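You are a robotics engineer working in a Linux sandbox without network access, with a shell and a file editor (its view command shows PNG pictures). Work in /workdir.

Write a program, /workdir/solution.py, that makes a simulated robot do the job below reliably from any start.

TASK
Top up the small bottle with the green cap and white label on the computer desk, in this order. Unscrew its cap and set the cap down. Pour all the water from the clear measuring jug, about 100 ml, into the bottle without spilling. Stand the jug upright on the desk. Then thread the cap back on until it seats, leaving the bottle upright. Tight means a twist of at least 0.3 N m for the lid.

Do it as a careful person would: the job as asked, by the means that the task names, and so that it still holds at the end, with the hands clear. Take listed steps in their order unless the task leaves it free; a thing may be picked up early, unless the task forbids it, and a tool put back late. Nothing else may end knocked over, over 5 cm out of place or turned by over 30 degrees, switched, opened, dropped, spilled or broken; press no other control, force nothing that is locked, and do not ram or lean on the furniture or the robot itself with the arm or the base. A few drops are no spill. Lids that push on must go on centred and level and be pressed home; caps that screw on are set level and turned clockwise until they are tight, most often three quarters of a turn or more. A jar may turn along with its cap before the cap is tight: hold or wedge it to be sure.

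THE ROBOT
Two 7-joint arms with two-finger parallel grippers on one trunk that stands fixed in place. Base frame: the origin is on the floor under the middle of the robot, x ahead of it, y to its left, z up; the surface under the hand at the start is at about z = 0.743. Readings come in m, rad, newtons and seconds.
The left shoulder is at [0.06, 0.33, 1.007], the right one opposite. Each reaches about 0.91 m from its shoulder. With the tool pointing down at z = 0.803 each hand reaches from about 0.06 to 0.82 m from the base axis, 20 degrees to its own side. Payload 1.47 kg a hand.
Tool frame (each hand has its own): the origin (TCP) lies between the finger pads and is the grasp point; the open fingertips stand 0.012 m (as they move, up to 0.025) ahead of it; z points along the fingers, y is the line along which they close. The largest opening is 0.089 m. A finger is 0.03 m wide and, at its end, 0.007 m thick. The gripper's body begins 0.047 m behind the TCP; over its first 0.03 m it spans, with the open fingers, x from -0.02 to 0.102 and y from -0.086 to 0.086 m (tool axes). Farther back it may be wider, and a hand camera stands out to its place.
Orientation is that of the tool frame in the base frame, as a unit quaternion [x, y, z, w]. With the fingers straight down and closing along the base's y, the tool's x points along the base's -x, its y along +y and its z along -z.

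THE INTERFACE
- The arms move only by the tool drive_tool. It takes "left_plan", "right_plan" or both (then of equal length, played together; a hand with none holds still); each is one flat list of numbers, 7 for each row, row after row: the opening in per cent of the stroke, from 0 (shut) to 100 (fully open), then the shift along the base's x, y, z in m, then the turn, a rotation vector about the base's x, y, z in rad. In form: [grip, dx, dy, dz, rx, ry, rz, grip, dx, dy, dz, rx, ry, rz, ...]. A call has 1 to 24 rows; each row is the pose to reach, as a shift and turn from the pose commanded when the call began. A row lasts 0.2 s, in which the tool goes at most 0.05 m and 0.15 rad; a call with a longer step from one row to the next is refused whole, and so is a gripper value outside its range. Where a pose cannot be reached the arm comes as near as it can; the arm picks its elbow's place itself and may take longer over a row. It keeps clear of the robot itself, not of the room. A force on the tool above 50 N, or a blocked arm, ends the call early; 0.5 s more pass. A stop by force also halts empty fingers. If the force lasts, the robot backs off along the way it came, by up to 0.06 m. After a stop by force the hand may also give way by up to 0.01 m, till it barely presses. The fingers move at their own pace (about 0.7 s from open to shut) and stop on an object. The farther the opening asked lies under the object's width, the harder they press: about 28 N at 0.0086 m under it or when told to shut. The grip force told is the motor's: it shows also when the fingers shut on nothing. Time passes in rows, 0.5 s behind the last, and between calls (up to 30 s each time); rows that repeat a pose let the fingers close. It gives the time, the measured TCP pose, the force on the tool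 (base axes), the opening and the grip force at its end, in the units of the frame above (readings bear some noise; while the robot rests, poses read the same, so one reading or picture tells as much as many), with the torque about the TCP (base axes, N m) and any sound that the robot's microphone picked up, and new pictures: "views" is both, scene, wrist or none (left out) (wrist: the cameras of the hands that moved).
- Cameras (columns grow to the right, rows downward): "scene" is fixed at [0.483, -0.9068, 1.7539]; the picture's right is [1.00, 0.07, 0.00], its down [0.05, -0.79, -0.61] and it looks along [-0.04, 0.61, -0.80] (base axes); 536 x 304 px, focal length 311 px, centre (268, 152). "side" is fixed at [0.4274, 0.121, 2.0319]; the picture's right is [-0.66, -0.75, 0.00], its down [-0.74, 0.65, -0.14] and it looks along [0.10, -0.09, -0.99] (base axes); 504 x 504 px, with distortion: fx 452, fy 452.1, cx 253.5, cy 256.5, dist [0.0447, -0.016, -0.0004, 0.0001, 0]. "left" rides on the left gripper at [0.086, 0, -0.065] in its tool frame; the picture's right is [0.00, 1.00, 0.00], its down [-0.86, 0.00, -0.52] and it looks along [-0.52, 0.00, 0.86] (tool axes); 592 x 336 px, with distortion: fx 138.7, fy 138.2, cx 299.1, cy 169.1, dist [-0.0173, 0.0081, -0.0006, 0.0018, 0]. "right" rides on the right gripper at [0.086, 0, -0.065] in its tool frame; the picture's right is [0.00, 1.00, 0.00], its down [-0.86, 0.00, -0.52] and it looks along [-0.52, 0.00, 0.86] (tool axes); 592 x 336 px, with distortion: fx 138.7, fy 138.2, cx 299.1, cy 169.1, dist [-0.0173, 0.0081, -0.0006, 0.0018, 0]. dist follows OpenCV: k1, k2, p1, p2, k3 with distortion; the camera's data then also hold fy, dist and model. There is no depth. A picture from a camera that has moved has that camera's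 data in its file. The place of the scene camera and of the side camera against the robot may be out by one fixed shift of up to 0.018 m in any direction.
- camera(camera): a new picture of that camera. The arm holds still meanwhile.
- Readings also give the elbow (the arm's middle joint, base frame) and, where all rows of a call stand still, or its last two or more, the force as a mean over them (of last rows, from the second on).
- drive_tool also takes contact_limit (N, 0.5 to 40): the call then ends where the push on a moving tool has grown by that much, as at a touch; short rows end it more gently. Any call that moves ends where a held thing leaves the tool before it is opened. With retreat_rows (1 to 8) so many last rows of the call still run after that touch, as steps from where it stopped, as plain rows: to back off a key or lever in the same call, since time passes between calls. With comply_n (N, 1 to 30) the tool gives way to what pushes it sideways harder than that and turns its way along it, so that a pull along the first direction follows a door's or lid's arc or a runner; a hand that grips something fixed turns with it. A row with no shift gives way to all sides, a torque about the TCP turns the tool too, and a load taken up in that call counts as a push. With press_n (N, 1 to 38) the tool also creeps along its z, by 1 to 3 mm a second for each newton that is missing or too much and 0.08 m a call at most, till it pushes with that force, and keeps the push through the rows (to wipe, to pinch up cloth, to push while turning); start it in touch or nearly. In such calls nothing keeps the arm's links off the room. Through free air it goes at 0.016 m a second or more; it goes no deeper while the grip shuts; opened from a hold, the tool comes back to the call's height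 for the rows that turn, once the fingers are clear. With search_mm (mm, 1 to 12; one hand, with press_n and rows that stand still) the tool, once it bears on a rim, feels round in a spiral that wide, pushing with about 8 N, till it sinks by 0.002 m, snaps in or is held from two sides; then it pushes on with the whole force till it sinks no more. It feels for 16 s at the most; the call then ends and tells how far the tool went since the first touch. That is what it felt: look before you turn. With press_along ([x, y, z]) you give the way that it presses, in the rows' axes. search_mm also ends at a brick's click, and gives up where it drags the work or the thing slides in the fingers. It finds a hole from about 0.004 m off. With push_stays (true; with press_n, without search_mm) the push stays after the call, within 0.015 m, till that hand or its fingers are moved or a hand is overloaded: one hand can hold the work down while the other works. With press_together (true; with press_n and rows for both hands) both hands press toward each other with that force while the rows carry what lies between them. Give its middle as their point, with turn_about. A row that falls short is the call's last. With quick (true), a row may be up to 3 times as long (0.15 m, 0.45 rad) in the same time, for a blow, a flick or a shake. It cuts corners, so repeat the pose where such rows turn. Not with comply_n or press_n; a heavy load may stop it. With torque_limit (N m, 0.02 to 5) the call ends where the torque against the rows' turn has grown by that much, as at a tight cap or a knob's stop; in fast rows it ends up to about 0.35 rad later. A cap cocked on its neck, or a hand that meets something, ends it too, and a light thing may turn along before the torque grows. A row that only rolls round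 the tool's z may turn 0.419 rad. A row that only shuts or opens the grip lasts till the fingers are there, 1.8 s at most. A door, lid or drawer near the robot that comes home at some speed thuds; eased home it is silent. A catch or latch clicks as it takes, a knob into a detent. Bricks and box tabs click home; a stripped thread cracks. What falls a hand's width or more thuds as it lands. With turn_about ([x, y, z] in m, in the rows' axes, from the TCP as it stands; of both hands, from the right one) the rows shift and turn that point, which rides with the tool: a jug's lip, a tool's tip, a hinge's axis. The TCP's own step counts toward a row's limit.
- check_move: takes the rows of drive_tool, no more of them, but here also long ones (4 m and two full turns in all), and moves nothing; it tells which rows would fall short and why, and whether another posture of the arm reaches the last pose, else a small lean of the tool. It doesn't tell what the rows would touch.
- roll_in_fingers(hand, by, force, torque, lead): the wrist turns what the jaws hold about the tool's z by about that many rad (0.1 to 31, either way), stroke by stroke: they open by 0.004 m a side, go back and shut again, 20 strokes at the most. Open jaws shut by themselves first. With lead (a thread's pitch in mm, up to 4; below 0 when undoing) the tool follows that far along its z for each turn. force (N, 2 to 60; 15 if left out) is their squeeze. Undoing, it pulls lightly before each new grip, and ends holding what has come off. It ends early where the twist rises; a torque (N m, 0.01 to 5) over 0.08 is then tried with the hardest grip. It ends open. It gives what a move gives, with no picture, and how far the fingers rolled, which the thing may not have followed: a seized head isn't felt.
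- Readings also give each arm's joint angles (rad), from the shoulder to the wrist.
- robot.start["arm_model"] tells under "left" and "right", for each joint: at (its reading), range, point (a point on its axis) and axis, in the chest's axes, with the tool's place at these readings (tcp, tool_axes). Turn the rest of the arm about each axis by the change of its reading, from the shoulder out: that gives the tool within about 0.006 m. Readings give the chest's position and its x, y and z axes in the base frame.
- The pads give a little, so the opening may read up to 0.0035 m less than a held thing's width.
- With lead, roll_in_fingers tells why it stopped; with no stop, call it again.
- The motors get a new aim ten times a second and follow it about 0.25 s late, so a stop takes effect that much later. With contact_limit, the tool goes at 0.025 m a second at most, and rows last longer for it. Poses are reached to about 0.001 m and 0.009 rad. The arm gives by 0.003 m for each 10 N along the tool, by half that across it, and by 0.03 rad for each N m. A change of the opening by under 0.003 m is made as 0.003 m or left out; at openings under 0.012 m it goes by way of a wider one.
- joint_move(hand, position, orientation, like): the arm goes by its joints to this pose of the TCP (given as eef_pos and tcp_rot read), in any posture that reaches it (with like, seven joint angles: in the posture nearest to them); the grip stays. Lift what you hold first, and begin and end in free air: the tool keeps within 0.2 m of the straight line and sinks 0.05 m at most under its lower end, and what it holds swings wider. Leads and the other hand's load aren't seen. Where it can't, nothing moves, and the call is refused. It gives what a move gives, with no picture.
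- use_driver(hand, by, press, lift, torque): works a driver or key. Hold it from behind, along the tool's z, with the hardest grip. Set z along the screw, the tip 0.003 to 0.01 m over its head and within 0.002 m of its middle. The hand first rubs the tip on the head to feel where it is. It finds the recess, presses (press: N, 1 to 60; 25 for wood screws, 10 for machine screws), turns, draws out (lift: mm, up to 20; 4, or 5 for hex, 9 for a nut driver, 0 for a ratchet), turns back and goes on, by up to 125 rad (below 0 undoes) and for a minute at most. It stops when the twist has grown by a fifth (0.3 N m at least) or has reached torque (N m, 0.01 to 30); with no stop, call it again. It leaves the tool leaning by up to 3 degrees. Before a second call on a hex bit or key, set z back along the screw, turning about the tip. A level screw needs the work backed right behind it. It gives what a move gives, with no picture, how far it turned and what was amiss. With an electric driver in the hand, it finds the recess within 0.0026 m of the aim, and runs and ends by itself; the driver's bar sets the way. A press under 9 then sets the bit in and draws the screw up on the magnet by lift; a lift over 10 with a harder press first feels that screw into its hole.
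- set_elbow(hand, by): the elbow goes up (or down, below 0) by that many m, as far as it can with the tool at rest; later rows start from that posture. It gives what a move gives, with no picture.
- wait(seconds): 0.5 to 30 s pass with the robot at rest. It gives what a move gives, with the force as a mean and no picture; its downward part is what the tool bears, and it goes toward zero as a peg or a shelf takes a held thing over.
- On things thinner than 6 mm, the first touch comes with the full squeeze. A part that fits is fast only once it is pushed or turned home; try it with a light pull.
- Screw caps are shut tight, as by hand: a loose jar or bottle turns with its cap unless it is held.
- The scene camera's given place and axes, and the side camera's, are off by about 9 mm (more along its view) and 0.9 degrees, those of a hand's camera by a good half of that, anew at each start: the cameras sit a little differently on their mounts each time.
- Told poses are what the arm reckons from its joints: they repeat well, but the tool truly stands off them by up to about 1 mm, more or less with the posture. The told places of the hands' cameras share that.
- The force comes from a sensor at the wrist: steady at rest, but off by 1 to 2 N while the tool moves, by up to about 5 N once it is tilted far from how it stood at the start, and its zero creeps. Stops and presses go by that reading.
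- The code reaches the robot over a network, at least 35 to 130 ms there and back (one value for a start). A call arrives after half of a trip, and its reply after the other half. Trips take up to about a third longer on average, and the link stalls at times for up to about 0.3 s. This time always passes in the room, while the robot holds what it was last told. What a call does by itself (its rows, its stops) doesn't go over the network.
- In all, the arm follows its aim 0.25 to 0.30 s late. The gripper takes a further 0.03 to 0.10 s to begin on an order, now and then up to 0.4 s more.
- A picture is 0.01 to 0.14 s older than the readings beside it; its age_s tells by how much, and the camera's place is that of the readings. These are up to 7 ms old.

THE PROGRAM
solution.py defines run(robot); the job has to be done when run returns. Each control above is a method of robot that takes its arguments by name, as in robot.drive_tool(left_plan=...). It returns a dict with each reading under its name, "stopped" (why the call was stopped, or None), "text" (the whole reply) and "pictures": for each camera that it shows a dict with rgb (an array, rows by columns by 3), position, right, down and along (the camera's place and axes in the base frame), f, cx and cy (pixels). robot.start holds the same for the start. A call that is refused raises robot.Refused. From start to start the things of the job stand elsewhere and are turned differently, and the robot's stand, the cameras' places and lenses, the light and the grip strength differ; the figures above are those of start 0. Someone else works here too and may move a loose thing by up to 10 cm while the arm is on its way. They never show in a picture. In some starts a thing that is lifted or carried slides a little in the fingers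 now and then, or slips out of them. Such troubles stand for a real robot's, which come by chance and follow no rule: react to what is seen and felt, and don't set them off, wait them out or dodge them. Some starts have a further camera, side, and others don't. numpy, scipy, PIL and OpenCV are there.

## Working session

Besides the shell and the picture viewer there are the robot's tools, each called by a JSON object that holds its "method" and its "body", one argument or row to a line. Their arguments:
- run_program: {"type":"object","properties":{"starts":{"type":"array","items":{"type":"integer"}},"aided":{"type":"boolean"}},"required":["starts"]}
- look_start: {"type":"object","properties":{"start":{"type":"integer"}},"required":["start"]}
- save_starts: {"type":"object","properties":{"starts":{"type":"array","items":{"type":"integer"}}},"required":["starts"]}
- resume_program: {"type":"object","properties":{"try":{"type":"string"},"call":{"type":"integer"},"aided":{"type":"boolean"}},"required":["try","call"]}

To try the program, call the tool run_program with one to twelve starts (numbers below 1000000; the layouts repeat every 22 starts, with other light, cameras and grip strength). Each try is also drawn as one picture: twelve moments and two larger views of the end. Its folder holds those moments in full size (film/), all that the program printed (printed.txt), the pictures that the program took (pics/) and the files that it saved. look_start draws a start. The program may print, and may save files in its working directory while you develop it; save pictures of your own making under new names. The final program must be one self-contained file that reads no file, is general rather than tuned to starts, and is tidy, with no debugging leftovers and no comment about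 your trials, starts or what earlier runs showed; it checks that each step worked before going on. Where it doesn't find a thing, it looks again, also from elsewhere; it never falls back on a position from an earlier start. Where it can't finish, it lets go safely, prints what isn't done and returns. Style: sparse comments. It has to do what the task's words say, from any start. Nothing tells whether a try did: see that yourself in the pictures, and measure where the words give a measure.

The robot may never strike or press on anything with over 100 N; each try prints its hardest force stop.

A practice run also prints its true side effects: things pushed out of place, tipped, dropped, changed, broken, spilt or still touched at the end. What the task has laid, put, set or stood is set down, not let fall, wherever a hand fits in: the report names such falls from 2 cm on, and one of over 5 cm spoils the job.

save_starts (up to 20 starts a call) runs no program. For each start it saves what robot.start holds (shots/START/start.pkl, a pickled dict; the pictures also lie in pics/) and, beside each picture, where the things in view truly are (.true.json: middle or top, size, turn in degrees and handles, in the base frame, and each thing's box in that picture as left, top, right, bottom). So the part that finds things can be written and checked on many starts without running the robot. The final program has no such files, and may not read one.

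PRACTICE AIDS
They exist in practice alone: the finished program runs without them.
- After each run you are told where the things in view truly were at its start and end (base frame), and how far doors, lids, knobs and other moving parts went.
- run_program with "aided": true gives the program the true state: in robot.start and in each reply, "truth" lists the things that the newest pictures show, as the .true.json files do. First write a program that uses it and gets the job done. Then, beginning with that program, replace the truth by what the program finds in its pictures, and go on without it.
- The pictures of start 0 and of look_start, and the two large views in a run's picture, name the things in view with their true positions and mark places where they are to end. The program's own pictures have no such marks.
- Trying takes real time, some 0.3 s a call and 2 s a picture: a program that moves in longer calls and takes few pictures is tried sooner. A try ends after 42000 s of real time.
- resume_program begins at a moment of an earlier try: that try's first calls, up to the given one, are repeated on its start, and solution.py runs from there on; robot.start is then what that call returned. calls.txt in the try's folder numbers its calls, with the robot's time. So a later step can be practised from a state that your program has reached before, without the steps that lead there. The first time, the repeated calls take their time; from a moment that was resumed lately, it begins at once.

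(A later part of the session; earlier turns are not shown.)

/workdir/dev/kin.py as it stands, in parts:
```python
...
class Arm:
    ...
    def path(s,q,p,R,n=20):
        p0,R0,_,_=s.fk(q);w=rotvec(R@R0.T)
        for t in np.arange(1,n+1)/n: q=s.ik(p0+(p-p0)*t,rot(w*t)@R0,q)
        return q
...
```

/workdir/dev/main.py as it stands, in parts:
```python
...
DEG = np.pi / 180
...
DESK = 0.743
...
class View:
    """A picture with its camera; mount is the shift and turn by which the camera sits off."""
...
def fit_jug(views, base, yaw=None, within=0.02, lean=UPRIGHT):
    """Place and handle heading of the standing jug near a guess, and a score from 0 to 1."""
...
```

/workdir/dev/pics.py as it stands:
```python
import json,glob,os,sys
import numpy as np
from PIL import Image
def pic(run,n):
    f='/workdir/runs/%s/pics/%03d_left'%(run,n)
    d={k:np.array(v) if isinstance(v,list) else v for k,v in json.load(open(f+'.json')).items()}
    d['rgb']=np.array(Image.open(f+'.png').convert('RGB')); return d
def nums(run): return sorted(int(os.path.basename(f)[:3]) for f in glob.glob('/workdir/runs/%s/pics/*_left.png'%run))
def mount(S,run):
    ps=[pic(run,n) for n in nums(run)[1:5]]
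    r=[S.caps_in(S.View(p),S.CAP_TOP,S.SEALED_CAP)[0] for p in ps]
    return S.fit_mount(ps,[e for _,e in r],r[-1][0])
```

{"method": "run_program", "body": {
  "starts": [99,100,101,102,103,104,105,106,107,108,109]
}}

```text
start 99: the program ran to its end; ended at 275 s after 164 calls; force stops 0; side effects: none; picture: runs/035_start99/film.png
truly, at the start (base frame, m): vitamin bottle middle [0.416, -0.074, 0.804], turned 67.0 degrees; measuring jug middle [0.469, 0.119, 0.815], turned -173.0 degrees; desk top top [0.67, -0.14, 0.743], turned 0.0 degrees; lid middle [0.416, -0.074, 0.859], turned 67.0 degrees; laptop lid middle [0.485, -0.345, 0.761], turned to -0.0 degrees (shut 0.0, open 112.0); laptop middle [0.488, -0.345, 0.749], turned -91.0 degrees; power bank middle [0.52, 0.28, 0.75], turned 70.0 degrees
truly, at the end (base frame, m): vitamin bottle middle [0.416, -0.074, 0.804], turned 67.0 degrees; measuring jug middle [0.465, 0.056, 0.815], turned -171.0 degrees; desk top top [0.67, -0.14, 0.743], turned 0.0 degrees; lid middle [0.416, -0.074, 0.859], turned 154.0 degrees; laptop lid middle [0.485, -0.345, 0.761], turned to -0.0 degrees (shut 0.0, open 112.0); laptop middle [0.488, -0.345, 0.749], turned -91.0 degrees; computer number pad 0 key middle [0.662, -0.212, 0.76], slid to -0.0 (shut 0.0, open 0.003); display cable plug middle [0.614, -0.367, 0.75], turned -91.0 degrees; computer number pad 1 key middle [0.683, -0.212, 0.76], slid to -0.0 (shut 0.0, open 0.003); computer number pad 2 key middle [0.683, -0.233, 0.76], slid to -0.0 (shut 0.0, open 0.003); computer number pad 3 key middle [0.684, -0.254, 0.76], slid to -0.0 (shut 0.0, open 0.003); computer enter key middle [0.682, -0.145, 0.76], slid to -0.0 (shut 0.0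, open 0.003); computer m key middle [0.66, -0.073, 0.76], slid to -0.0 (shut 0.0, open 0.003); computer number pad 4 key middle [0.704, -0.212, 0.76], slid to -0.0 (shut 0.0, open 0.003); computer number pad 5 key middle [0.704, -0.233, 0.76], slid to -0.0 (shut 0.0, open 0.003); computer l key middle [0.681, -0.107, 0.76], slid to -0.0 (shut 0.0, open 0.003)
truly, parts that move: laptop lid turns from 0 (shut) to 112 (open) degrees: -0 at the start, -0 to -0 on the way, -0 at the end; computer number pad 0 key slides from 0 (shut) to 3 (open) mm: -0 at the start, -0 to -0 on the way, -0 at the end; computer number pad 2 key slides from 0 (shut) to 3 (open) mm: -0 at the start, -0 to -0 on the way, -0 at the end; computer number pad 3 key slides from 0 (shut) to 3 (open) mm: -0 at the start, -0 to -0 on the way, -0 at the end; computer number pad 1 key slides from 0 (shut) to 3 (open) mm: -0 at the start, -0 to -0 on the way, -0 at the end; computer enter key slides from 0 (shut) to 3 (open) mm: -0 at the start, -0 to -0 on the way, -0 at the end; computer number pad 5 key slides from 0 (shut) to 3 (open) mm: -0 at the start, -0 to -0 on the way, -0 at the end; computer number pad 6 key slides from 0 (shut) to 3 (open) mm: -0 at the start, -0 to -0 on the way, -0 at the end

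start 100: the program ran to its end; ended at 252 s after 150 calls; force stops 0; side effects: none; picture: runs/035_start100/film.png
truly, at the start (base frame, m): vitamin bottle middle [0.482, -0.124, 0.804], turned -85.0 degrees; measuring jug middle [0.548, 0.071, 0.815], turned 124.0 degrees; desk top top [0.72, -0.14, 0.743], turned 0.0 degrees; lid middle [0.482, -0.124, 0.859], turned -85.0 degrees
truly, at the end (base frame, m): vitamin bottle middle [0.482, -0.124, 0.804], turned -86.0 degrees; measuring jug middle [0.547, 0.07, 0.815], turned 125.0 degrees; desk top top [0.72, -0.14, 0.743], turned 0.0 degrees; lid middle [0.482, -0.124, 0.859], turned 3.0 degrees; laptop lid middle [0.535, -0.345, 0.761], turned to -0.0 degrees (shut 0.0, open 112.0); laptop middle [0.538, -0.345, 0.749], turned -91.0 degrees; display cable plug middle [0.664, -0.367, 0.75], turned -91.0 degrees; computer number pad 0 key middle [0.712, -0.212, 0.76], slid to -0.0 (shut 0.0, open 0.003); computer number pad 3 key middle [0.734, -0.254, 0.76], slid to -0.0 (shut 0.0, open 0.003); computer number pad 2 key middle [0.733, -0.233, 0.76], slid to -0.0 (shut 0.0, open 0.003); computer number pad 1 key middle [0.733, -0.212, 0.76], slid to -0.0 (shut 0.0, open 0.003); computer number pad 6 key middle [0.755, -0.254, 0.76], slid to -0.0 (shut 0.0, open 0.003); computer number pad 5 key middle [0.754, -0.233, 0.76], slid to -0.0 (shut 0.0, open 0.003); computer number pad 4 key middle [0.754, -0.212, 0.76], slid to -0.0 (shut 0.0, open 0.003); computer enter key middle [0.732, -0.145, 0.76], slid to -0.0 (shut 0.0, open 0.003); microphone lead plug middle [0.605, -0.525, 0.75], turned -91.0 degrees
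truly, parts that move: laptop lid turns from 0 (shut) to 112 (open) degrees: -0 at the start, -0 to -0 on the way, -0 at the end; computer number pad 0 key slides from 0 (shut) to 3 (open) mm: -0 at the start, -0 to -0 on the way, -0 at the end; computer number pad 3 key slides from 0 (shut) to 3 (open) mm: -0 at the start, -0 to -0 on the way, -0 at the end; computer number pad 2 key slides from 0 (shut) to 3 (open) mm: -0 at the start, -0 to -0 on the way, -0 at the end; computer number pad 1 key slides from 0 (shut) to 3 (open) mm: -0 at the start, -0 to -0 on the way, -0 at the end; computer number pad 6 key slides from 0 (shut) to 3 (open) mm: -0 at the start, -0 to -0 on the way, -0 at the end; computer number pad 5 key slides from 0 (shut) to 3 (open) mm: -0 at the start, -0 to -0 on the way, -0 at the end; computer number pad 4 key slides from 0 (shut) to 3 (open) mm: -0 at the start, -0 to -0 on the way, -0 at the end

start 101: the program ran to its end; ended at 264 s after 150 calls; force stops 0; side effects: none; picture: runs/035_start101/film.png
truly, at the start (base frame, m): vitamin bottle middle [0.413, -0.051, 0.804], turned 160.0 degrees; measuring jug middle [0.489, 0.103, 0.815], turned 24.0 degrees; desk top top [0.67, -0.14, 0.743], turned 0.0 degrees; lid middle [0.413, -0.051, 0.859], turned 160.0 degrees; laptop lid middle [0.485, -0.345, 0.761], turned to -0.0 degrees (shut 0.0, open 112.0); laptop middle [0.488, -0.345, 0.749], turned -91.0 degrees; computer number pad 0 key middle [0.662, -0.212, 0.76], slid to -0.0 (shut 0.0, open 0.003); display cable plug middle [0.614, -0.367, 0.75], turned -91.0 degrees; computer number pad 2 key middle [0.683, -0.233, 0.76], slid to -0.0 (shut 0.0, open 0.003); computer number pad 1 key middle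 [0.683, -0.212, 0.76], slid to -0.0 (shut 0.0, open 0.003); computer number pad 3 key middle [0.684, -0.254, 0.76], slid to -0.0 (shut 0.0, open 0.003)
truly, at the end (base frame, m): vitamin bottle middle [0.414, -0.051, 0.804], turned 160.0 degrees; measuring jug middle [0.49, 0.103, 0.815], turned 24.0 degrees; desk top top [0.67, -0.14, 0.743], turned 0.0 degrees; lid middle [0.414, -0.051, 0.859], turned -110.0 degrees; laptop lid middle [0.485, -0.345, 0.761], turned to -0.0 degrees (shut 0.0, open 112.0); laptop middle [0.488, -0.345, 0.749], turned -91.0 degrees; computer number pad 0 key middle [0.662, -0.212, 0.76], slid to -0.0 (shut 0.0, open 0.003); display cable plug middle [0.614, -0.367, 0.75], turned -91.0 degrees; computer number pad 1 key middle [0.683, -0.212, 0.76], slid to -0.0 (shut 0.0, open 0.003); computer number pad 2 key middle [0.683, -0.233, 0.76], slid to -0.0 (shut 0.0, open 0.003); computer enter key middle [0.682, -0.145, 0.76], slid to -0.0 (shut 0.0, open 0.003); computer number pad 3 key middle [0.684, -0.254, 0.76], slid to -0.0 (shut 0.0, open 0.003); computer m key middle [0.66, -0.073, 0.76], slid to -0.0 (shut 0.0, open 0.003); computer space key middle [0.635, -0.026, 0.76], slid to -0.0 (shut 0.0, open 0.003); computer l key middle [0.681, -0.107, 0.76], slid to -0.0 (shut 0.0, open 0.003); computer keyboard middle [0.678, -0.1, 0.75], turned -89.0 degrees
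truly, parts that move: laptop lid turns from 0 (shut) to 112 (open) degrees: -0 at the start, -0 to -0 on the way, -0 at the end; computer number pad 0 key slides from 0 (shut) to 3 (open) mm: -0 at the start, -0 to -0 on the way, -0 at the end; computer number pad 2 key slides from 0 (shut) to 3 (open) mm: -0 at the start, -0 to -0 on the way, -0 at the end; computer number pad 1 key slides from 0 (shut) to 3 (open) mm: -0 at the start, -0 to -0 on the way, -0 at the end; computer number pad 3 key slides from 0 (shut) to 3 (open) mm: -0 at the start, -0 to -0 on the way, -0 at the end; computer enter key slides from 0 (shut) to 3 (open) mm: -0 at the start, -0 to -0 on the way, -0 at the end; computer m key slides from 0 (shut) to 3 (open) mm: -0 at the start, -0 to -0 on the way, -0 at the end; computer number pad 5 key slides from 0 (shut) to 3 (open) mm: -0 at the start, -0 to -0 on the way, -0 at the end

start 102: the program ran to its end; ended at 282 s after 148 calls; force stops 0; side effects: none; picture: runs/035_start102/film.png
truly, at the start (base frame, m): vitamin bottle middle [0.423, -0.038, 0.804], turned 31.0 degrees; measuring jug middle [0.497, 0.12, 0.815], turned -22.0 degrees; desk top top [0.67, -0.14, 0.743], turned 0.0 degrees; lid middle [0.423, -0.038, 0.859], turned 31.0 degrees; power bank middle [0.52, 0.28, 0.75], turned 70.0 degrees
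truly, at the end (base frame, m): vitamin bottle middle [0.423, -0.038, 0.804], turned 30.0 degrees; measuring jug middle [0.497, 0.119, 0.815], turned -22.0 degrees; desk top top [0.67, -0.14, 0.743], turned 0.0 degrees; lid middle [0.423, -0.038, 0.859], turned 120.0 degrees; laptop lid middle [0.485, -0.345, 0.761], turned to -0.0 degrees (shut 0.0, open 112.0); laptop middle [0.488, -0.345, 0.749], turned -91.0 degrees; computer number pad 0 key middle [0.662, -0.212, 0.76], slid to -0.0 (shut 0.0, open 0.003); computer number pad 1 key middle [0.683, -0.212, 0.76], slid to -0.0 (shut 0.0, open 0.003); computer enter key middle [0.682, -0.145, 0.76], slid to -0.0 (shut 0.0, open 0.003); computer m key middle [0.66, -0.073, 0.76], slid to -0.0 (shut 0.0, open 0.003); computer number pad 2 key middle [0.683, -0.233, 0.76], slid to -0.0 (shut 0.0, open 0.003); computer space key middle [0.635, -0.026, 0.76], slid to -0.0 (shut 0.0, open 0.003); display cable plug middle [0.614, -0.367, 0.75], turned -91.0 degrees; computer number pad 3 key middle [0.684, -0.254, 0.76], slid to -0.0 (shut 0.0, open 0.003); computer l key middle [0.681, -0.107, 0.76], slid to -0.0 (shut 0.0, open 0.003); computer n key middle [0.659, -0.053, 0.76], slid to -0.0 (shut 0.0, open 0.003)
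truly, parts that move: laptop lid turns from 0 (shut) to 112 (open) degrees: -0 at the start, -0 to -0 on the way, -0 at the end; computer number pad 0 key slides from 0 (shut) to 3 (open) mm: -0 at the start, -0 to -0 on the way, -0 at the end; computer number pad 1 key slides from 0 (shut) to 3 (open) mm: -0 at the start, -0 to -0 on the way, -0 at the end; computer number pad 2 key slides from 0 (shut) to 3 (open) mm: -0 at the start, -0 to -0 on the way, -0 at the end; computer number pad 3 key slides from 0 (shut) to 3 (open) mm: -0 at the start, -0 to -0 on the way, -0 at the end; computer enter key slides from 0 (shut) to 3 (open) mm: -0 at the start, -0 to -0 on the way, -0 at the end; computer m key slides from 0 (shut) to 3 (open) mm: -0 at the start, -0 to -0 on the way, -0 at the end; computer l key slides from 0 (shut) to 3 (open) mm: -0 at the start, -0 to -0 on the way, -0 at the end

start 103: the program ran to its end; ended at 275 s after 152 calls; force stops 0; side effects: none; picture: runs/035_start103/film.png
truly, at the start (base frame, m): vitamin bottle middle [0.506, 0.027, 0.804], turned -56.0 degrees; measuring jug middle [0.37, 0.052, 0.815], turned -93.0 degrees; desk top top [0.62, -0.09, 0.743], turned 0.0 degrees; lid middle [0.506, 0.027, 0.859], turned -56.0 degrees
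truly, at the end (base frame, m): vitamin bottle middle [0.506, 0.026, 0.804], turned -56.0 degrees; measuring jug middle [0.371, 0.049, 0.815], turned -93.0 degrees; desk top top [0.62, -0.09, 0.743], turned 0.0 degrees; lid middle [0.506, 0.026, 0.859], turned 38.0 degrees; computer number pad 0 key middle [0.612, -0.162, 0.76], slid to -0.0 (shut 0.0, open 0.003); computer enter key middle [0.632, -0.095, 0.76], slid to -0.0 (shut 0.0, open 0.003); computer number pad 1 key middle [0.633, -0.162, 0.76], slid to -0.0 (shut 0.0, open 0.003); computer l key middle [0.631, -0.057, 0.76], slid to -0.0 (shut 0.0, open 0.003); computer number pad 2 key middle [0.633, -0.183, 0.76], slid to -0.0 (shut 0.0, open 0.003); computer m key middle [0.61, -0.023, 0.76], slid to -0.0 (shut 0.0, open 0.003); computer keyboard middle [0.628, -0.05, 0.75], turned -89.0 degrees; computer k key middle [0.631, -0.037, 0.76], slid to -0.0 (shut 0.0, open 0.003); computer number pad 3 key middle [0.634, -0.204, 0.76], slid to -0.0 (shut 0.0, open 0.003); computer number pad 4 key middle [0.654, -0.162, 0.76], slid to -0.0 (shut 0.0, open 0.003); computer p key middle [0.652, -0.071, 0.76], slid to -0.0 (shut 0.0, open 0.003); computer n key middle [0.609, -0.003, 0.76], slid to -0.0 (shut 0.0, open 0.003)
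truly, parts that move: computer number pad 0 key slides from 0 (shut) to 3 (open) mm: -0 at the start, -0 to -0 on the way, -0 at the end; computer number pad 1 key slides from 0 (shut) to 3 (open) mm: -0 at the start, -0 to -0 on the way, -0 at the end; computer number pad 2 key slides from 0 (shut) to 3 (open) mm: -0 at the start, -0 to -0 on the way, -0 at the end; computer enter key slides from 0 (shut) to 3 (open) mm: -0 at the start, -0 to -0 on the way, -0 at the end; computer number pad 3 key slides from 0 (shut) to 3 (open) mm: -0 at the start, -0 to -0 on the way, -0 at the end; computer number pad 4 key slides from 0 (shut) to 3 (open) mm: -0 at the start, -0 to -0 on the way, -0 at the end; computer l key slides from 0 (shut) to 3 (open) mm: -0 at the start, -0 to -0 on the way, -0 at the end; computer number pad 5 key slides from 0 (shut) to 3 (open) mm: -0 at the start, -0 to -0 on the way, -0 at the end

start 104: the program ran to its end; ended at 252 s after 145 calls; force stops 0; side effects: none; picture: runs/035_start104/film.png
truly, at the start (base frame, m): vitamin bottle middle [0.432, -0.04, 0.804], turned 24.0 degrees; measuring jug middle [0.464, 0.093, 0.815], turned -177.0 degrees; desk top top [0.67, -0.14, 0.743], turned 0.0 degrees; lid middle [0.432, -0.04, 0.859], turned 24.0 degrees; power bank middle [0.52, 0.28, 0.75], turned 70.0 degrees
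truly, at the end (base frame, m): vitamin bottle middle [0.431, -0.04, 0.804], turned 23.0 degrees; measuring jug middle [0.464, 0.094, 0.815], turned -176.0 degrees; desk top top [0.67, -0.14, 0.743], turned 0.0 degrees; lid middle [0.431, -0.04, 0.859], turned 121.0 degrees; laptop lid middle [0.485, -0.345, 0.761], turned to -0.0 degrees (shut 0.0, open 112.0); laptop middle [0.488, -0.345, 0.749], turned -91.0 degrees; computer number pad 0 key middle [0.662, -0.212, 0.76], slid to -0.0 (shut 0.0, open 0.003); computer number pad 1 key middle [0.683, -0.212, 0.76], slid to -0.0 (shut 0.0, open 0.003); computer enter key middle [0.682, -0.145, 0.76], slid to -0.0 (shut 0.0, open 0.003); computer number pad 2 key middle [0.683, -0.233, 0.76], slid to -0.0 (shut 0.0, open 0.003); computer m key middle [0.66, -0.073, 0.76], slid to -0.0 (shut 0.0, open 0.003); display cable plug middle [0.614, -0.367, 0.75], turned -91.0 degrees; computer number pad 3 key middle [0.684, -0.254, 0.76], slid to -0.0 (shut 0.0, open 0.003); computer space key middle [0.635, -0.026, 0.76], slid to -0.0 (shut 0.0, open 0.003); computer l key middle [0.681, -0.107, 0.76], slid to -0.0 (shut 0.0, open 0.003); computer n key middle [0.659, -0.053, 0.76], slid to -0.0 (shut 0.0, open 0.003)
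truly, parts that move: laptop lid turns from 0 (shut) to 112 (open) degrees: -0 at the start, -0 to -0 on the way, -0 at the end; computer number pad 0 key slides from 0 (shut) to 3 (open) mm: -0 at the start, -0 to -0 on the way, -0 at the end; computer number pad 1 key slides from 0 (shut) to 3 (open) mm: -0 at the start, -0 to -0 on the way, -0 at the end; computer number pad 2 key slides from 0 (shut) to 3 (open) mm: -0 at the start, -0 to -0 on the way, -0 at the end; computer number pad 3 key slides from 0 (shut) to 3 (open) mm: -0 at the start, -0 to -0 on the way, -0 at the end; computer enter key slides from 0 (shut) to 3 (open) mm: -0 at the start, -0 to -0 on the way, -0 at the end; computer m key slides from 0 (shut) to 3 (open) mm: -0 at the start, -0 to -0 on the way, -0 at the end; computer number pad 4 key slides from 0 (shut) to 3 (open) mm: -0 at the start, -0 to -0 on the way, -0 at the end

start 105: the program ran to its end; ended at 264 s after 147 calls; force stops 0; side effects: none; picture: runs/035_start105/film.png
truly, at the start (base frame, m): vitamin bottle middle [0.446, -0.057, 0.804], turned -130.0 degrees; measuring jug middle [0.431, 0.156, 0.815], turned 154.0 degrees; desk top top [0.62, -0.09, 0.743], turned 0.0 degrees; lid middle [0.446, -0.057, 0.859], turned -130.0 degrees; power bank middle [0.47, 0.33, 0.75], turned 70.0 degrees; laptop lid middle [0.435, -0.295, 0.761], turned to -0.0 degrees (shut 0.0, open 112.0); computer z key middle [0.607, 0.097, 0.76], slid to -0.0 (shut 0.0, open 0.003); computer x key middle [0.608, 0.077, 0.76], slid to -0.0 (shut 0.0, open 0.003); computer space key middle [0.585, 0.024, 0.76], slid to -0.0 (shut 0.0, open 0.003); laptop middle [0.438, -0.295, 0.749], turned -91.0 degrees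; computer c key middle [0.608, 0.057, 0.76], slid to -0.0 (shut 0.0, open 0.003); computer a key middle [0.628, 0.103, 0.76], slid to -0.0 (shut 0.0, open 0.003); charging cable middle [0.603, 0.269, 0.747]
truly, at the end (base frame, m): vitamin bottle middle [0.447, -0.058, 0.804], turned -132.0 degrees; measuring jug middle [0.43, 0.157, 0.815], turned 154.0 degrees; desk top top [0.62, -0.09, 0.743], turned 0.0 degrees; lid middle [0.447, -0.058, 0.859], turned -50.0 degrees; laptop lid middle [0.435, -0.295, 0.761], turned to -0.0 degrees (shut 0.0, open 112.0); laptop middle [0.438, -0.295, 0.749], turned -91.0 degrees; display cable plug middle [0.564, -0.317, 0.75], turned -91.0 degrees; computer number pad 0 key middle [0.612, -0.162, 0.76], slid to -0.0 (shut 0.0, open 0.003); computer number pad 3 key middle [0.634, -0.204, 0.76], slid to -0.0 (shut 0.0, open 0.003); computer number pad 2 key middle [0.633, -0.183, 0.76], slid to -0.0 (shut 0.0, open 0.003); computer number pad 1 key middle [0.633, -0.162, 0.76], slid to -0.0 (shut 0.0, open 0.003); computer number pad 6 key middle [0.655, -0.204, 0.76], slid to -0.0 (shut 0.0, open 0.003); computer number pad 5 key middle [0.654, -0.183, 0.76], slid to -0.0 (shut 0.0, open 0.003); computer number pad 4 key middle [0.654, -0.162, 0.76], slid to -0.0 (shut 0.0, open 0.003); computer enter key middle [0.632, -0.095, 0.76], slid to -0.0 (shut 0.0, open 0.003); computer number pad 9 key middle [0.676, -0.203, 0.76], slid to -0.0 (shut 0.0, open 0.003)
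truly, parts that move: laptop lid turns from 0 (shut) to 112 (open) degrees: -0 at the start, -0 to -0 on the way, -0 at the end; computer z key slides from 0 (shut) to 3 (open) mm: -0 at the start, -0 to -0 on the way, -0 at the end; computer x key slides from 0 (shut) to 3 (open) mm: -0 at the start, -0 to -0 on the way, -0 at the end; computer space key slides from 0 (shut) to 3 (open) mm: -0 at the start, -0 to -0 on the way, -0 at the end; computer c key slides from 0 (shut) to 3 (open) mm: -0 at the start, -0 to -0 on the way, -0 at the end; computer a key slides from 0 (shut) to 3 (open) mm: -0 at the start, -0 to -0 on the way, -0 at the end; computer number pad 0 key slides from 0 (shut) to 3 (open) mm: -0 at the start, -0 to -0 on the way, -0 at the end; computer number pad 3 key slides from 0 (shut) to 3 (open) mm: -0 at the start, -0 to -0 on the way, -0 at the end

start 106: the program ran to its end; ended at 262 s after 146 calls; force stops 0; side effects: none; picture: runs/035_start106/film.png
truly, at the start (base frame, m): vitamin bottle middle [0.506, -0.125, 0.804], turned 100.0 degrees; measuring jug middle [0.467, 0.085, 0.815], turned -132.0 degrees; desk top top [0.67, -0.14, 0.743], turned 0.0 degrees; lid middle [0.506, -0.125, 0.859], turned 100.0 degrees; power bank middle [0.52, 0.28, 0.75], turned 70.0 degrees; laptop lid middle [0.485, -0.345, 0.761], turned to -0.0 degrees (shut 0.0, open 112.0)
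truly, at the end (base frame, m): vitamin bottle middle [0.505, -0.125, 0.804], turned 100.0 degrees; measuring jug middle [0.467, 0.084, 0.815], turned -132.0 degrees; desk top top [0.67, -0.14, 0.743], turned 0.0 degrees; laptop lid middle [0.485, -0.345, 0.761], turned to -0.0 degrees (shut 0.0, open 112.0); lid middle [0.505, -0.125, 0.859], turned -169.0 degrees; laptop middle [0.488, -0.345, 0.749], turned -91.0 degrees; display cable plug middle [0.614, -0.367, 0.75], turned -91.0 degrees; computer number pad 0 key middle [0.662, -0.212, 0.76], slid to -0.0 (shut 0.0, open 0.003); computer number pad 3 key middle [0.684, -0.254, 0.76], slid to -0.0 (shut 0.0, open 0.003); computer number pad 2 key middle [0.683, -0.233, 0.76], slid to -0.0 (shut 0.0, open 0.003); computer number pad 1 key middle [0.683, -0.212, 0.76], slid to -0.0 (shut 0.0, open 0.003); computer number pad 6 key middle [0.705, -0.254, 0.76], slid to -0.0 (shut 0.0, open 0.003); computer number pad 5 key middle [0.704, -0.233, 0.76], slid to -0.0 (shut 0.0, open 0.003); computer number pad 4 key middle [0.704, -0.212, 0.76], slid to -0.0 (shut 0.0, open 0.003); computer enter key middle [0.682, -0.145, 0.76], slid to -0.0 (shut 0.0, open 0.003); computer number pad 9 key middle [0.726, -0.253, 0.76], slid to -0.0 (shut 0.0, open 0.003)
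truly, parts that move: laptop lid turns from 0 (shut) to 112 (open) degrees: -0 at the start, -0 to -0 on the way, -0 at the end; computer number pad 0 key slides from 0 (shut) to 3 (open) mm: -0 at the start, -0 to -0 on the way, -0 at the end; computer number pad 3 key slides from 0 (shut) to 3 (open) mm: -0 at the start, -0 to -0 on the way, -0 at the end; computer number pad 2 key slides from 0 (shut) to 3 (open) mm: -0 at the start, -0 to -0 on the way, -0 at the end; computer number pad 1 key slides from 0 (shut) to 3 (open) mm: -0 at the start, -0 to -0 on the way, -0 at the end; computer number pad 6 key slides from 0 (shut) to 3 (open) mm: -0 at the start, -0 to -0 on the way, -0 at the end; computer number pad 5 key slides from 0 (shut) to 3 (open) mm: -0 at the start, -0 to -0 on the way, -0 at the end; computer number pad 4 key slides from 0 (shut) to 3 (open) mm: -0 at the start, -0 to -0 on the way, -0 at the end

start 107: the program ran to its end; ended at 245 s after 141 calls; force stops 0; side effects: none; picture: runs/035_start107/film.png
truly, at the start (base frame, m): vitamin bottle middle [0.641, -0.02, 0.804], turned 18.0 degrees; measuring jug middle [0.585, 0.129, 0.815], turned 93.0 degrees; desk top top [0.82, -0.09, 0.743], turned 0.0 degrees; lid middle [0.641, -0.02, 0.859], turned 18.0 degrees
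truly, at the end (base frame, m): vitamin bottle middle [0.641, -0.02, 0.804], turned 16.0 degrees; measuring jug middle [0.585, 0.129, 0.815], turned 92.0 degrees; desk top top [0.82, -0.09, 0.743], turned 0.0 degrees; lid middle [0.641, -0.02, 0.859], turned 105.0 degrees; laptop lid middle [0.635, -0.295, 0.761], turned to -0.0 degrees (shut 0.0, open 112.0); laptop middle [0.638, -0.295, 0.749], turned -91.0 degrees; computer number pad 0 key middle [0.812, -0.162, 0.76], slid to -0.0 (shut 0.0, open 0.003); computer number pad 1 key middle [0.833, -0.162, 0.76], slid to -0.0 (shut 0.0, open 0.003); computer number pad 2 key middle [0.833, -0.183, 0.76], slid to -0.0 (shut 0.0, open 0.003); computer number pad 3 key middle [0.834, -0.204, 0.76], slid to -0.0 (shut 0.0, open 0.003); display cable plug middle [0.764, -0.317, 0.75], turned -91.0 degrees; computer enter key middle [0.832, -0.095, 0.76], slid to -0.0 (shut 0.0, open 0.003); computer number pad 4 key middle [0.854, -0.162, 0.76], slid to -0.0 (shut 0.0, open 0.003); computer number pad 5 key middle [0.854, -0.183, 0.76], slid to -0.0 (shut 0.0, open 0.003); computer number pad 6 key middle [0.855, -0.204, 0.76], slid to -0.0 (shut 0.0, open 0.003); computer l key middle [0.831, -0.057, 0.76], slid to -0.0 (shut 0.0, open 0.003)
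truly, parts that move: laptop lid turns from 0 (shut) to 112 (open) degrees: -0 at the start, -0 to -0 on the way, -0 at the end; computer number pad 0 key slides from 0 (shut) to 3 (open) mm: -0 at the start, -0 to -0 on the way, -0 at the end; computer number pad 2 key slides from 0 (shut) to 3 (open) mm: -0 at the start, -0 to -0 on the way, -0 at the end; computer number pad 3 key slides from 0 (shut) to 3 (open) mm: -0 at the start, -0 to -0 on the way, -0 at the end; computer number pad 1 key slides from 0 (shut) to 3 (open) mm: -0 at the start, -0 to -0 on the way, -0 at the end; computer enter key slides from 0 (shut) to 3 (open) mm: -0 at the start, -0 to -0 on the way, -0 at the end; computer number pad 5 key slides from 0 (shut) to 3 (open) mm: -0 at the start, -0 to -0 on the way, -0 at the end; computer number pad 6 key slides from 0 (shut) to 3 (open) mm: -0 at the start, -0 to -0 on the way, -0 at the end

start 108: the program ran to its end; ended at 245 s after 146 calls; force stops 0; side effects: none; picture: runs/035_start108/film.png
truly, at the start (base frame, m): vitamin bottle middle [0.527, -0.041, 0.804], turned -91.0 degrees; measuring jug middle [0.522, 0.119, 0.815], turned 47.0 degrees; desk top top [0.72, -0.09, 0.743], turned 0.0 degrees; lid middle [0.527, -0.041, 0.859], turned -91.0 degrees
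truly, at the end (base frame, m): vitamin bottle middle [0.528, -0.041, 0.804], turned -93.0 degrees; measuring jug middle [0.524, 0.119, 0.815], turned 47.0 degrees; desk top top [0.72, -0.09, 0.743], turned 0.0 degrees; lid middle [0.528, -0.041, 0.859], turned -3.0 degrees; laptop lid middle [0.535, -0.295, 0.761], turned to -0.0 degrees (shut 0.0, open 112.0); laptop middle [0.538, -0.295, 0.749], turned -91.0 degrees; computer number pad 0 key middle [0.712, -0.162, 0.76], slid to -0.0 (shut 0.0, open 0.003); display cable plug middle [0.664, -0.317, 0.75], turned -91.0 degrees; computer number pad 2 key middle [0.733, -0.183, 0.76], slid to -0.0 (shut 0.0, open 0.003); computer number pad 3 key middle [0.734, -0.204, 0.76], slid to -0.0 (shut 0.0, open 0.003); computer number pad 1 key middle [0.733, -0.162, 0.76], slid to -0.0 (shut 0.0, open 0.003); computer enter key middle [0.732, -0.095, 0.76], slid to -0.0 (shut 0.0, open 0.003); computer number pad 5 key middle [0.754, -0.183, 0.76], slid to -0.0 (shut 0.0, open 0.003); computer number pad 6 key middle [0.755, -0.204, 0.76], slid to -0.0 (shut 0.0, open 0.003); computer number pad 4 key middle [0.754, -0.162, 0.76], slid to -0.0 (shut 0.0, open 0.003); computer l key middle [0.731, -0.057, 0.76], slid to -0.0 (shut 0.0, open 0.003)
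truly, parts that move: laptop lid turns from 0 (shut) to 112 (open) degrees: -0 at the start, -0 to -0 on the way, -0 at the end; computer number pad 0 key slides from 0 (shut) to 3 (open) mm: -0 at the start, -0 to -0 on the way, -0 at the end; computer number pad 3 key slides from 0 (shut) to 3 (open) mm: -0 at the start, -0 to -0 on the way, -0 at the end; computer number pad 2 key slides from 0 (shut) to 3 (open) mm: -0 at the start, -0 to -0 on the way, -0 at the end; computer number pad 1 key slides from 0 (shut) to 3 (open) mm: -0 at the start, -0 to -0 on the way, -0 at the end; computer number pad 6 key slides from 0 (shut) to 3 (open) mm: -0 at the start, -0 to -0 on the way, -0 at the end; computer number pad 5 key slides from 0 (shut) to 3 (open) mm: -0 at the start, -0 to -0 on the way, -0 at the end; computer number pad 4 key slides from 0 (shut) to 3 (open) mm: -0 at the start, -0 to -0 on the way, -0 at the end

start 109: the program ran to its end; ended at 273 s after 157 calls; force stops 0; side effects: none; picture: runs/035_start109/film.png
truly, at the start (base frame, m): vitamin bottle middle [0.353, -0.03, 0.804], turned 103.0 degrees; measuring jug middle [0.424, 0.172, 0.815], turned -2.0 degrees; desk top top [0.62, -0.09, 0.743], turned 0.0 degrees; lid middle [0.353, -0.03, 0.859], turned 103.0 degrees; laptop lid middle [0.435, -0.295, 0.761], turned to -0.0 degrees (shut 0.0, open 112.0); laptop middle [0.438, -0.295, 0.749], turned -91.0 degrees; display cable plug middle [0.564, -0.317, 0.75], turned -91.0 degrees; monitor screen middle [0.802, -0.15, 1.054], turned to 8.0 degrees (shut -4.0, open 14.0); computer number pad 1 key middle [0.633, -0.162, 0.76], slid to -0.0 (shut 0.0, open 0.003); computer enter key middle [0.632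, -0.095, 0.76], slid to -0.0 (shut 0.0, open 0.003); cream tube middle [0.654, -0.435, 0.83], turned -70.0 degrees; power bank middle [0.47, 0.33, 0.75], turned 70.0 degrees; computer number pad 9 key middle [0.676, -0.203, 0.76], slid to -0.0 (shut 0.0, open 0.003); computer z key middle [0.607, 0.097, 0.76], slid to -0.0 (shut 0.0, open 0.003); computer space key middle [0.585, 0.024, 0.76], slid to -0.0 (shut 0.0, open 0.003); computer x key middle [0.608, 0.077, 0.76], slid to -0.0 (shut 0.0, open 0.003)
truly, at the end (base frame, m): vitamin bottle middle [0.354, -0.03, 0.804], turned 103.0 degrees; measuring jug middle [0.425, 0.172, 0.815], turned -2.0 degrees; desk top top [0.62, -0.09, 0.743], turned 0.0 degrees; lid middle [0.354, -0.03, 0.859], turned -167.0 degrees; laptop lid middle [0.435, -0.295, 0.761], turned to -0.0 degrees (shut 0.0, open 112.0); laptop middle [0.438, -0.295, 0.749], turned -91.0 degrees; computer number pad 0 key middle [0.612, -0.162, 0.76], slid to -0.0 (shut 0.0, open 0.003); computer number pad 2 key middle [0.633, -0.183, 0.76], slid to -0.0 (shut 0.0, open 0.003); computer number pad 1 key middle [0.633, -0.162, 0.76], slid to -0.0 (shut 0.0, open 0.003); computer number pad 3 key middle [0.634, -0.204, 0.76], slid to -0.0 (shut 0.0, open 0.003); computer enter key middle [0.632, -0.095, 0.76], slid to -0.0 (shut 0.0, open 0.003); computer m key middle [0.61, -0.023, 0.76], slid to -0.0 (shut 0.0, open 0.003); computer number pad 5 key middle [0.654, -0.183, 0.76], slid to -0.0 (shut 0.0, open 0.003); computer number pad 4 key middle [0.654, -0.162, 0.76], slid to -0.0 (shut 0.0, open 0.003); computer number pad 6 key middle [0.655, -0.204, 0.76], slid to -0.0 (shut 0.0, open 0.003); computer l key middle [0.631, -0.057, 0.76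], slid to -0.0 (shut 0.0, open 0.003)
truly, parts that move: laptop lid turns from 0 (shut) to 112 (open) degrees: -0 at the start, -0 to -0 on the way, -0 at the end; monitor screen turns from -4 (shut) to 14 (open) degrees: 8 at the start, 8 to 8 on the way, 8 at the end; computer number pad 1 key slides from 0 (shut) to 3 (open) mm: -0 at the start, -0 to -0 on the way, -0 at the end; computer enter key slides from 0 (shut) to 3 (open) mm: -0 at the start, -0 to -0 on the way, -0 at the end; computer number pad 9 key slides from 0 (shut) to 3 (open) mm: -0 at the start, -0 to -0 on the way, -0 at the end; computer z key slides from 0 (shut) to 3 (open) mm: -0 at the start, -0 to -0 on the way, -0 at the end; computer space key slides from 0 (shut) to 3 (open) mm: -0 at the start, -0 to -0 on the way, -0 at the end; computer x key slides from 0 (shut) to 3 (open) mm: -0 at the start, -0 to -0 on the way, -0 at the end
```

```bash
cd /workdir; cp solution.py solution_v6.py; wc -c runs/035_*/printed.txt; grep -c . runs/035_start102/calls.txt; sed -n 88,130p runs/035_start99/calls.txt | tr '\n' ';'; ls runs/035_start99/pics | grep left.png | tr '\n' ' '
```

```text
0 runs/035_start100/printed.txt
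0 runs/035_start101/printed.txt
0 runs/035_start102/printed.txt
0 runs/035_start103/printed.txt
0 runs/035_start104/printed.txt
0 runs/035_start105/printed.txt
0 runs/035_start106/printed.txt
0 runs/035_start107/printed.txt
0 runs/035_start108/printed.txt
0 runs/035_start109/printed.txt
0 runs/035_start99/printed.txt
0 total
148
88 151.2 s set_elbow;89 153.4 s drive_tool;90 158.7 s drive_tool;91 159.9 s drive_tool;92 160.2 s camera;93 161.5 s drive_tool;94 163.1 s wait;95 165.3 s drive_tool;96 167.4 s drive_tool;97 168.8 s drive_tool;98 170.1 s drive_tool;99 171.1 s drive_tool;100 172.7 s wait;101 174.1 s drive_tool;102 175.2 s drive_tool;103 175.6 s camera;104 176.7 s drive_tool;105 179.3 s drive_tool;106 179.6 s camera;107 180.5 s drive_tool;108 182.7 s drive_tool;109 183.0 s camera;110 183.9 s drive_tool;111 184.7 s drive_tool;112 185.9 s drive_tool;113 186.3 s camera;114 187.5 s drive_tool;115 187.8 s camera;116 189.4 s drive_tool;117 189.8 s camera;118 191.7 s drive_tool;119 192.0 s camera;120 195.0 s drive_tool;121 195.3 s camera;122 201.5 s drive_tool;123 201.8 s camera;124 204.9 s drive_tool;125 205.2 s camera;126 206.3 s drive_tool;127 207.9 s drive_tool;128 208.3 s camera;129 214.1 s drive_tool;130 214.4 s camera;000_left.png 006_left.png 008_left.png 012_left.png 016_left.png 018_left.png 020_left.png 023_left.png 025_left.png 027_left.png 030_left.png 033_left.png 036_left.png 038_left.png 074_left.png 077_left.png 080_left.png 094_left.png 098_left.png 100_left.png 115_left.png 128_left.png 132_left.png 135_left.png 139_left.png 141_left.png 144_left.png 146_left.png 148_left.png 151_left.png 153_left.png 156_left.png 159_left.png 164_left.png 
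```

View /workdir/runs/035_start99/film.png

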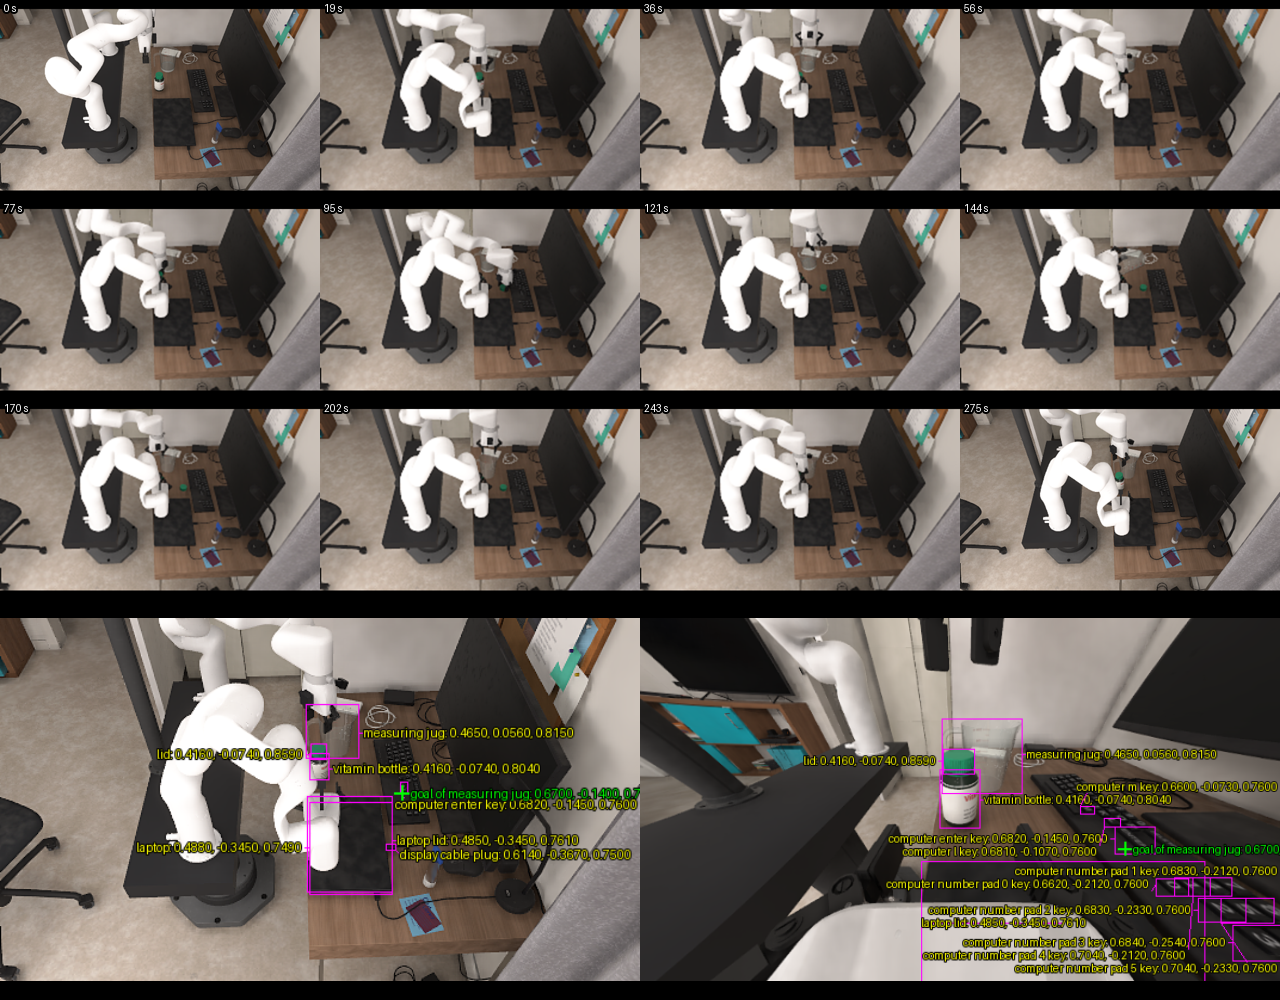

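```bash
cd /workdir && cat > dev/t43.py <<'EOF'
"""in-hand jug before and after the pour: python3 t43.py RUNPREFIX -> dev/v43.png"""
import sys
from pics import *
import cv2
cols=[]
for d in sorted(glob.glob('/workdir/runs/%s_*'%sys.argv[1]),key=lambda p:int(p.split('start')[1])):
    run=os.path.basename(d); P=[pic(run,n) for n in nums(run)]
    tz=[(.86*p['along']-.52*p['down'])[2] for p in P]
    k=[i for i,z in enumerate(tz) if z>-.7 and i>12]
    a,b=P[k[0]-1],P[k[-1]+1]
    im=np.vstack([cv2.resize(p['rgb'][100:205,300:420],None,fx=2,fy=2,interpolation=cv2.INTER_CUBIC) for p in (a,b)]).astype(float)
    im=np.clip((im-np.median(im))*2+120,0,255).astype(np.uint8)
    cv2.putText(im,run[9:],(3,18),0,.6,(255,255,0),2); cols.append(im)
while len(cols)%6: cols.append(cols[0]*0)
Image.fromarray(np.vstack([np.hstack(cols[k:k+6]) for k in range(0,len(cols),6)])).save('/workdir/dev/v43.png')
EOF
cd dev; python3 t43.py 035; python3 - <<'EOF'
import sys; sys.path.insert(0,'/workdir')
from pics import *
import solution_v6 as S
from solution_v6 import *
run='035_start99'; m,b,e=mount(S,run)
for n in (128,132,135):
    p=pic(run,n); v=View(p,m)
    print(n,p['position'],'old place %.2f'%fit_jug([v],np.array([.4836,.121,DESK]),187*DEG,.004)[2],'new place %.2f'%fit_jug([v],np.array([.4795,.058,DESK]),189*DEG,.004)[2])
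EOF
```

```text
128 [0.4382 0.1618 1.0239] old place 0.74 new place 0.23
132 [ 0.6432 -0.0344  0.9985] old place 0.08 new place 0.69
135 [0.4389 0.1622 1.0238] old place 0.14 new place 0.71
```

View /workdir/dev/v43.png

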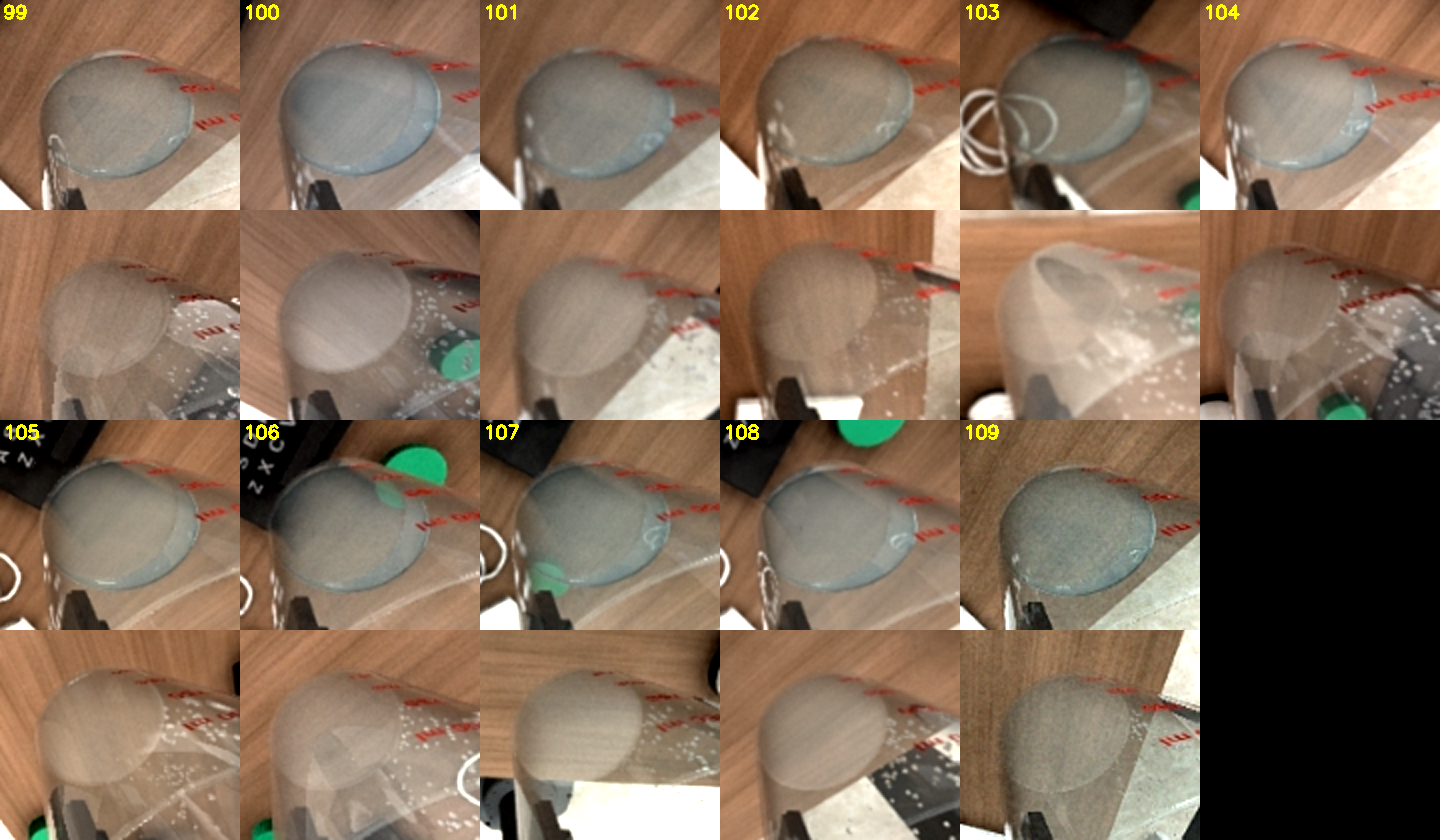

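```bash
cd /workdir/dev && python3 - <<'EOF'
from pics import *
import cv2
run='035_start103'; ns=nums(run); P=[pic(run,n) for n in ns]
tz=[(.86*p['along']-.52*p['down'])[2] for p in P]
k=[i for i,z in enumerate(tz) if z>-.7 and i>12][-1]
Image.fromarray(np.hstack([cv2.resize(p['rgb'][60:280,240:500],None,fx=2,fy=2,interpolation=cv2.INTER_CUBIC) for p in P[k+1:k+3]])).save('v44.png')
EOF
cmp ../solution.py ../solution_v6.py
```

```text
(no output)
```

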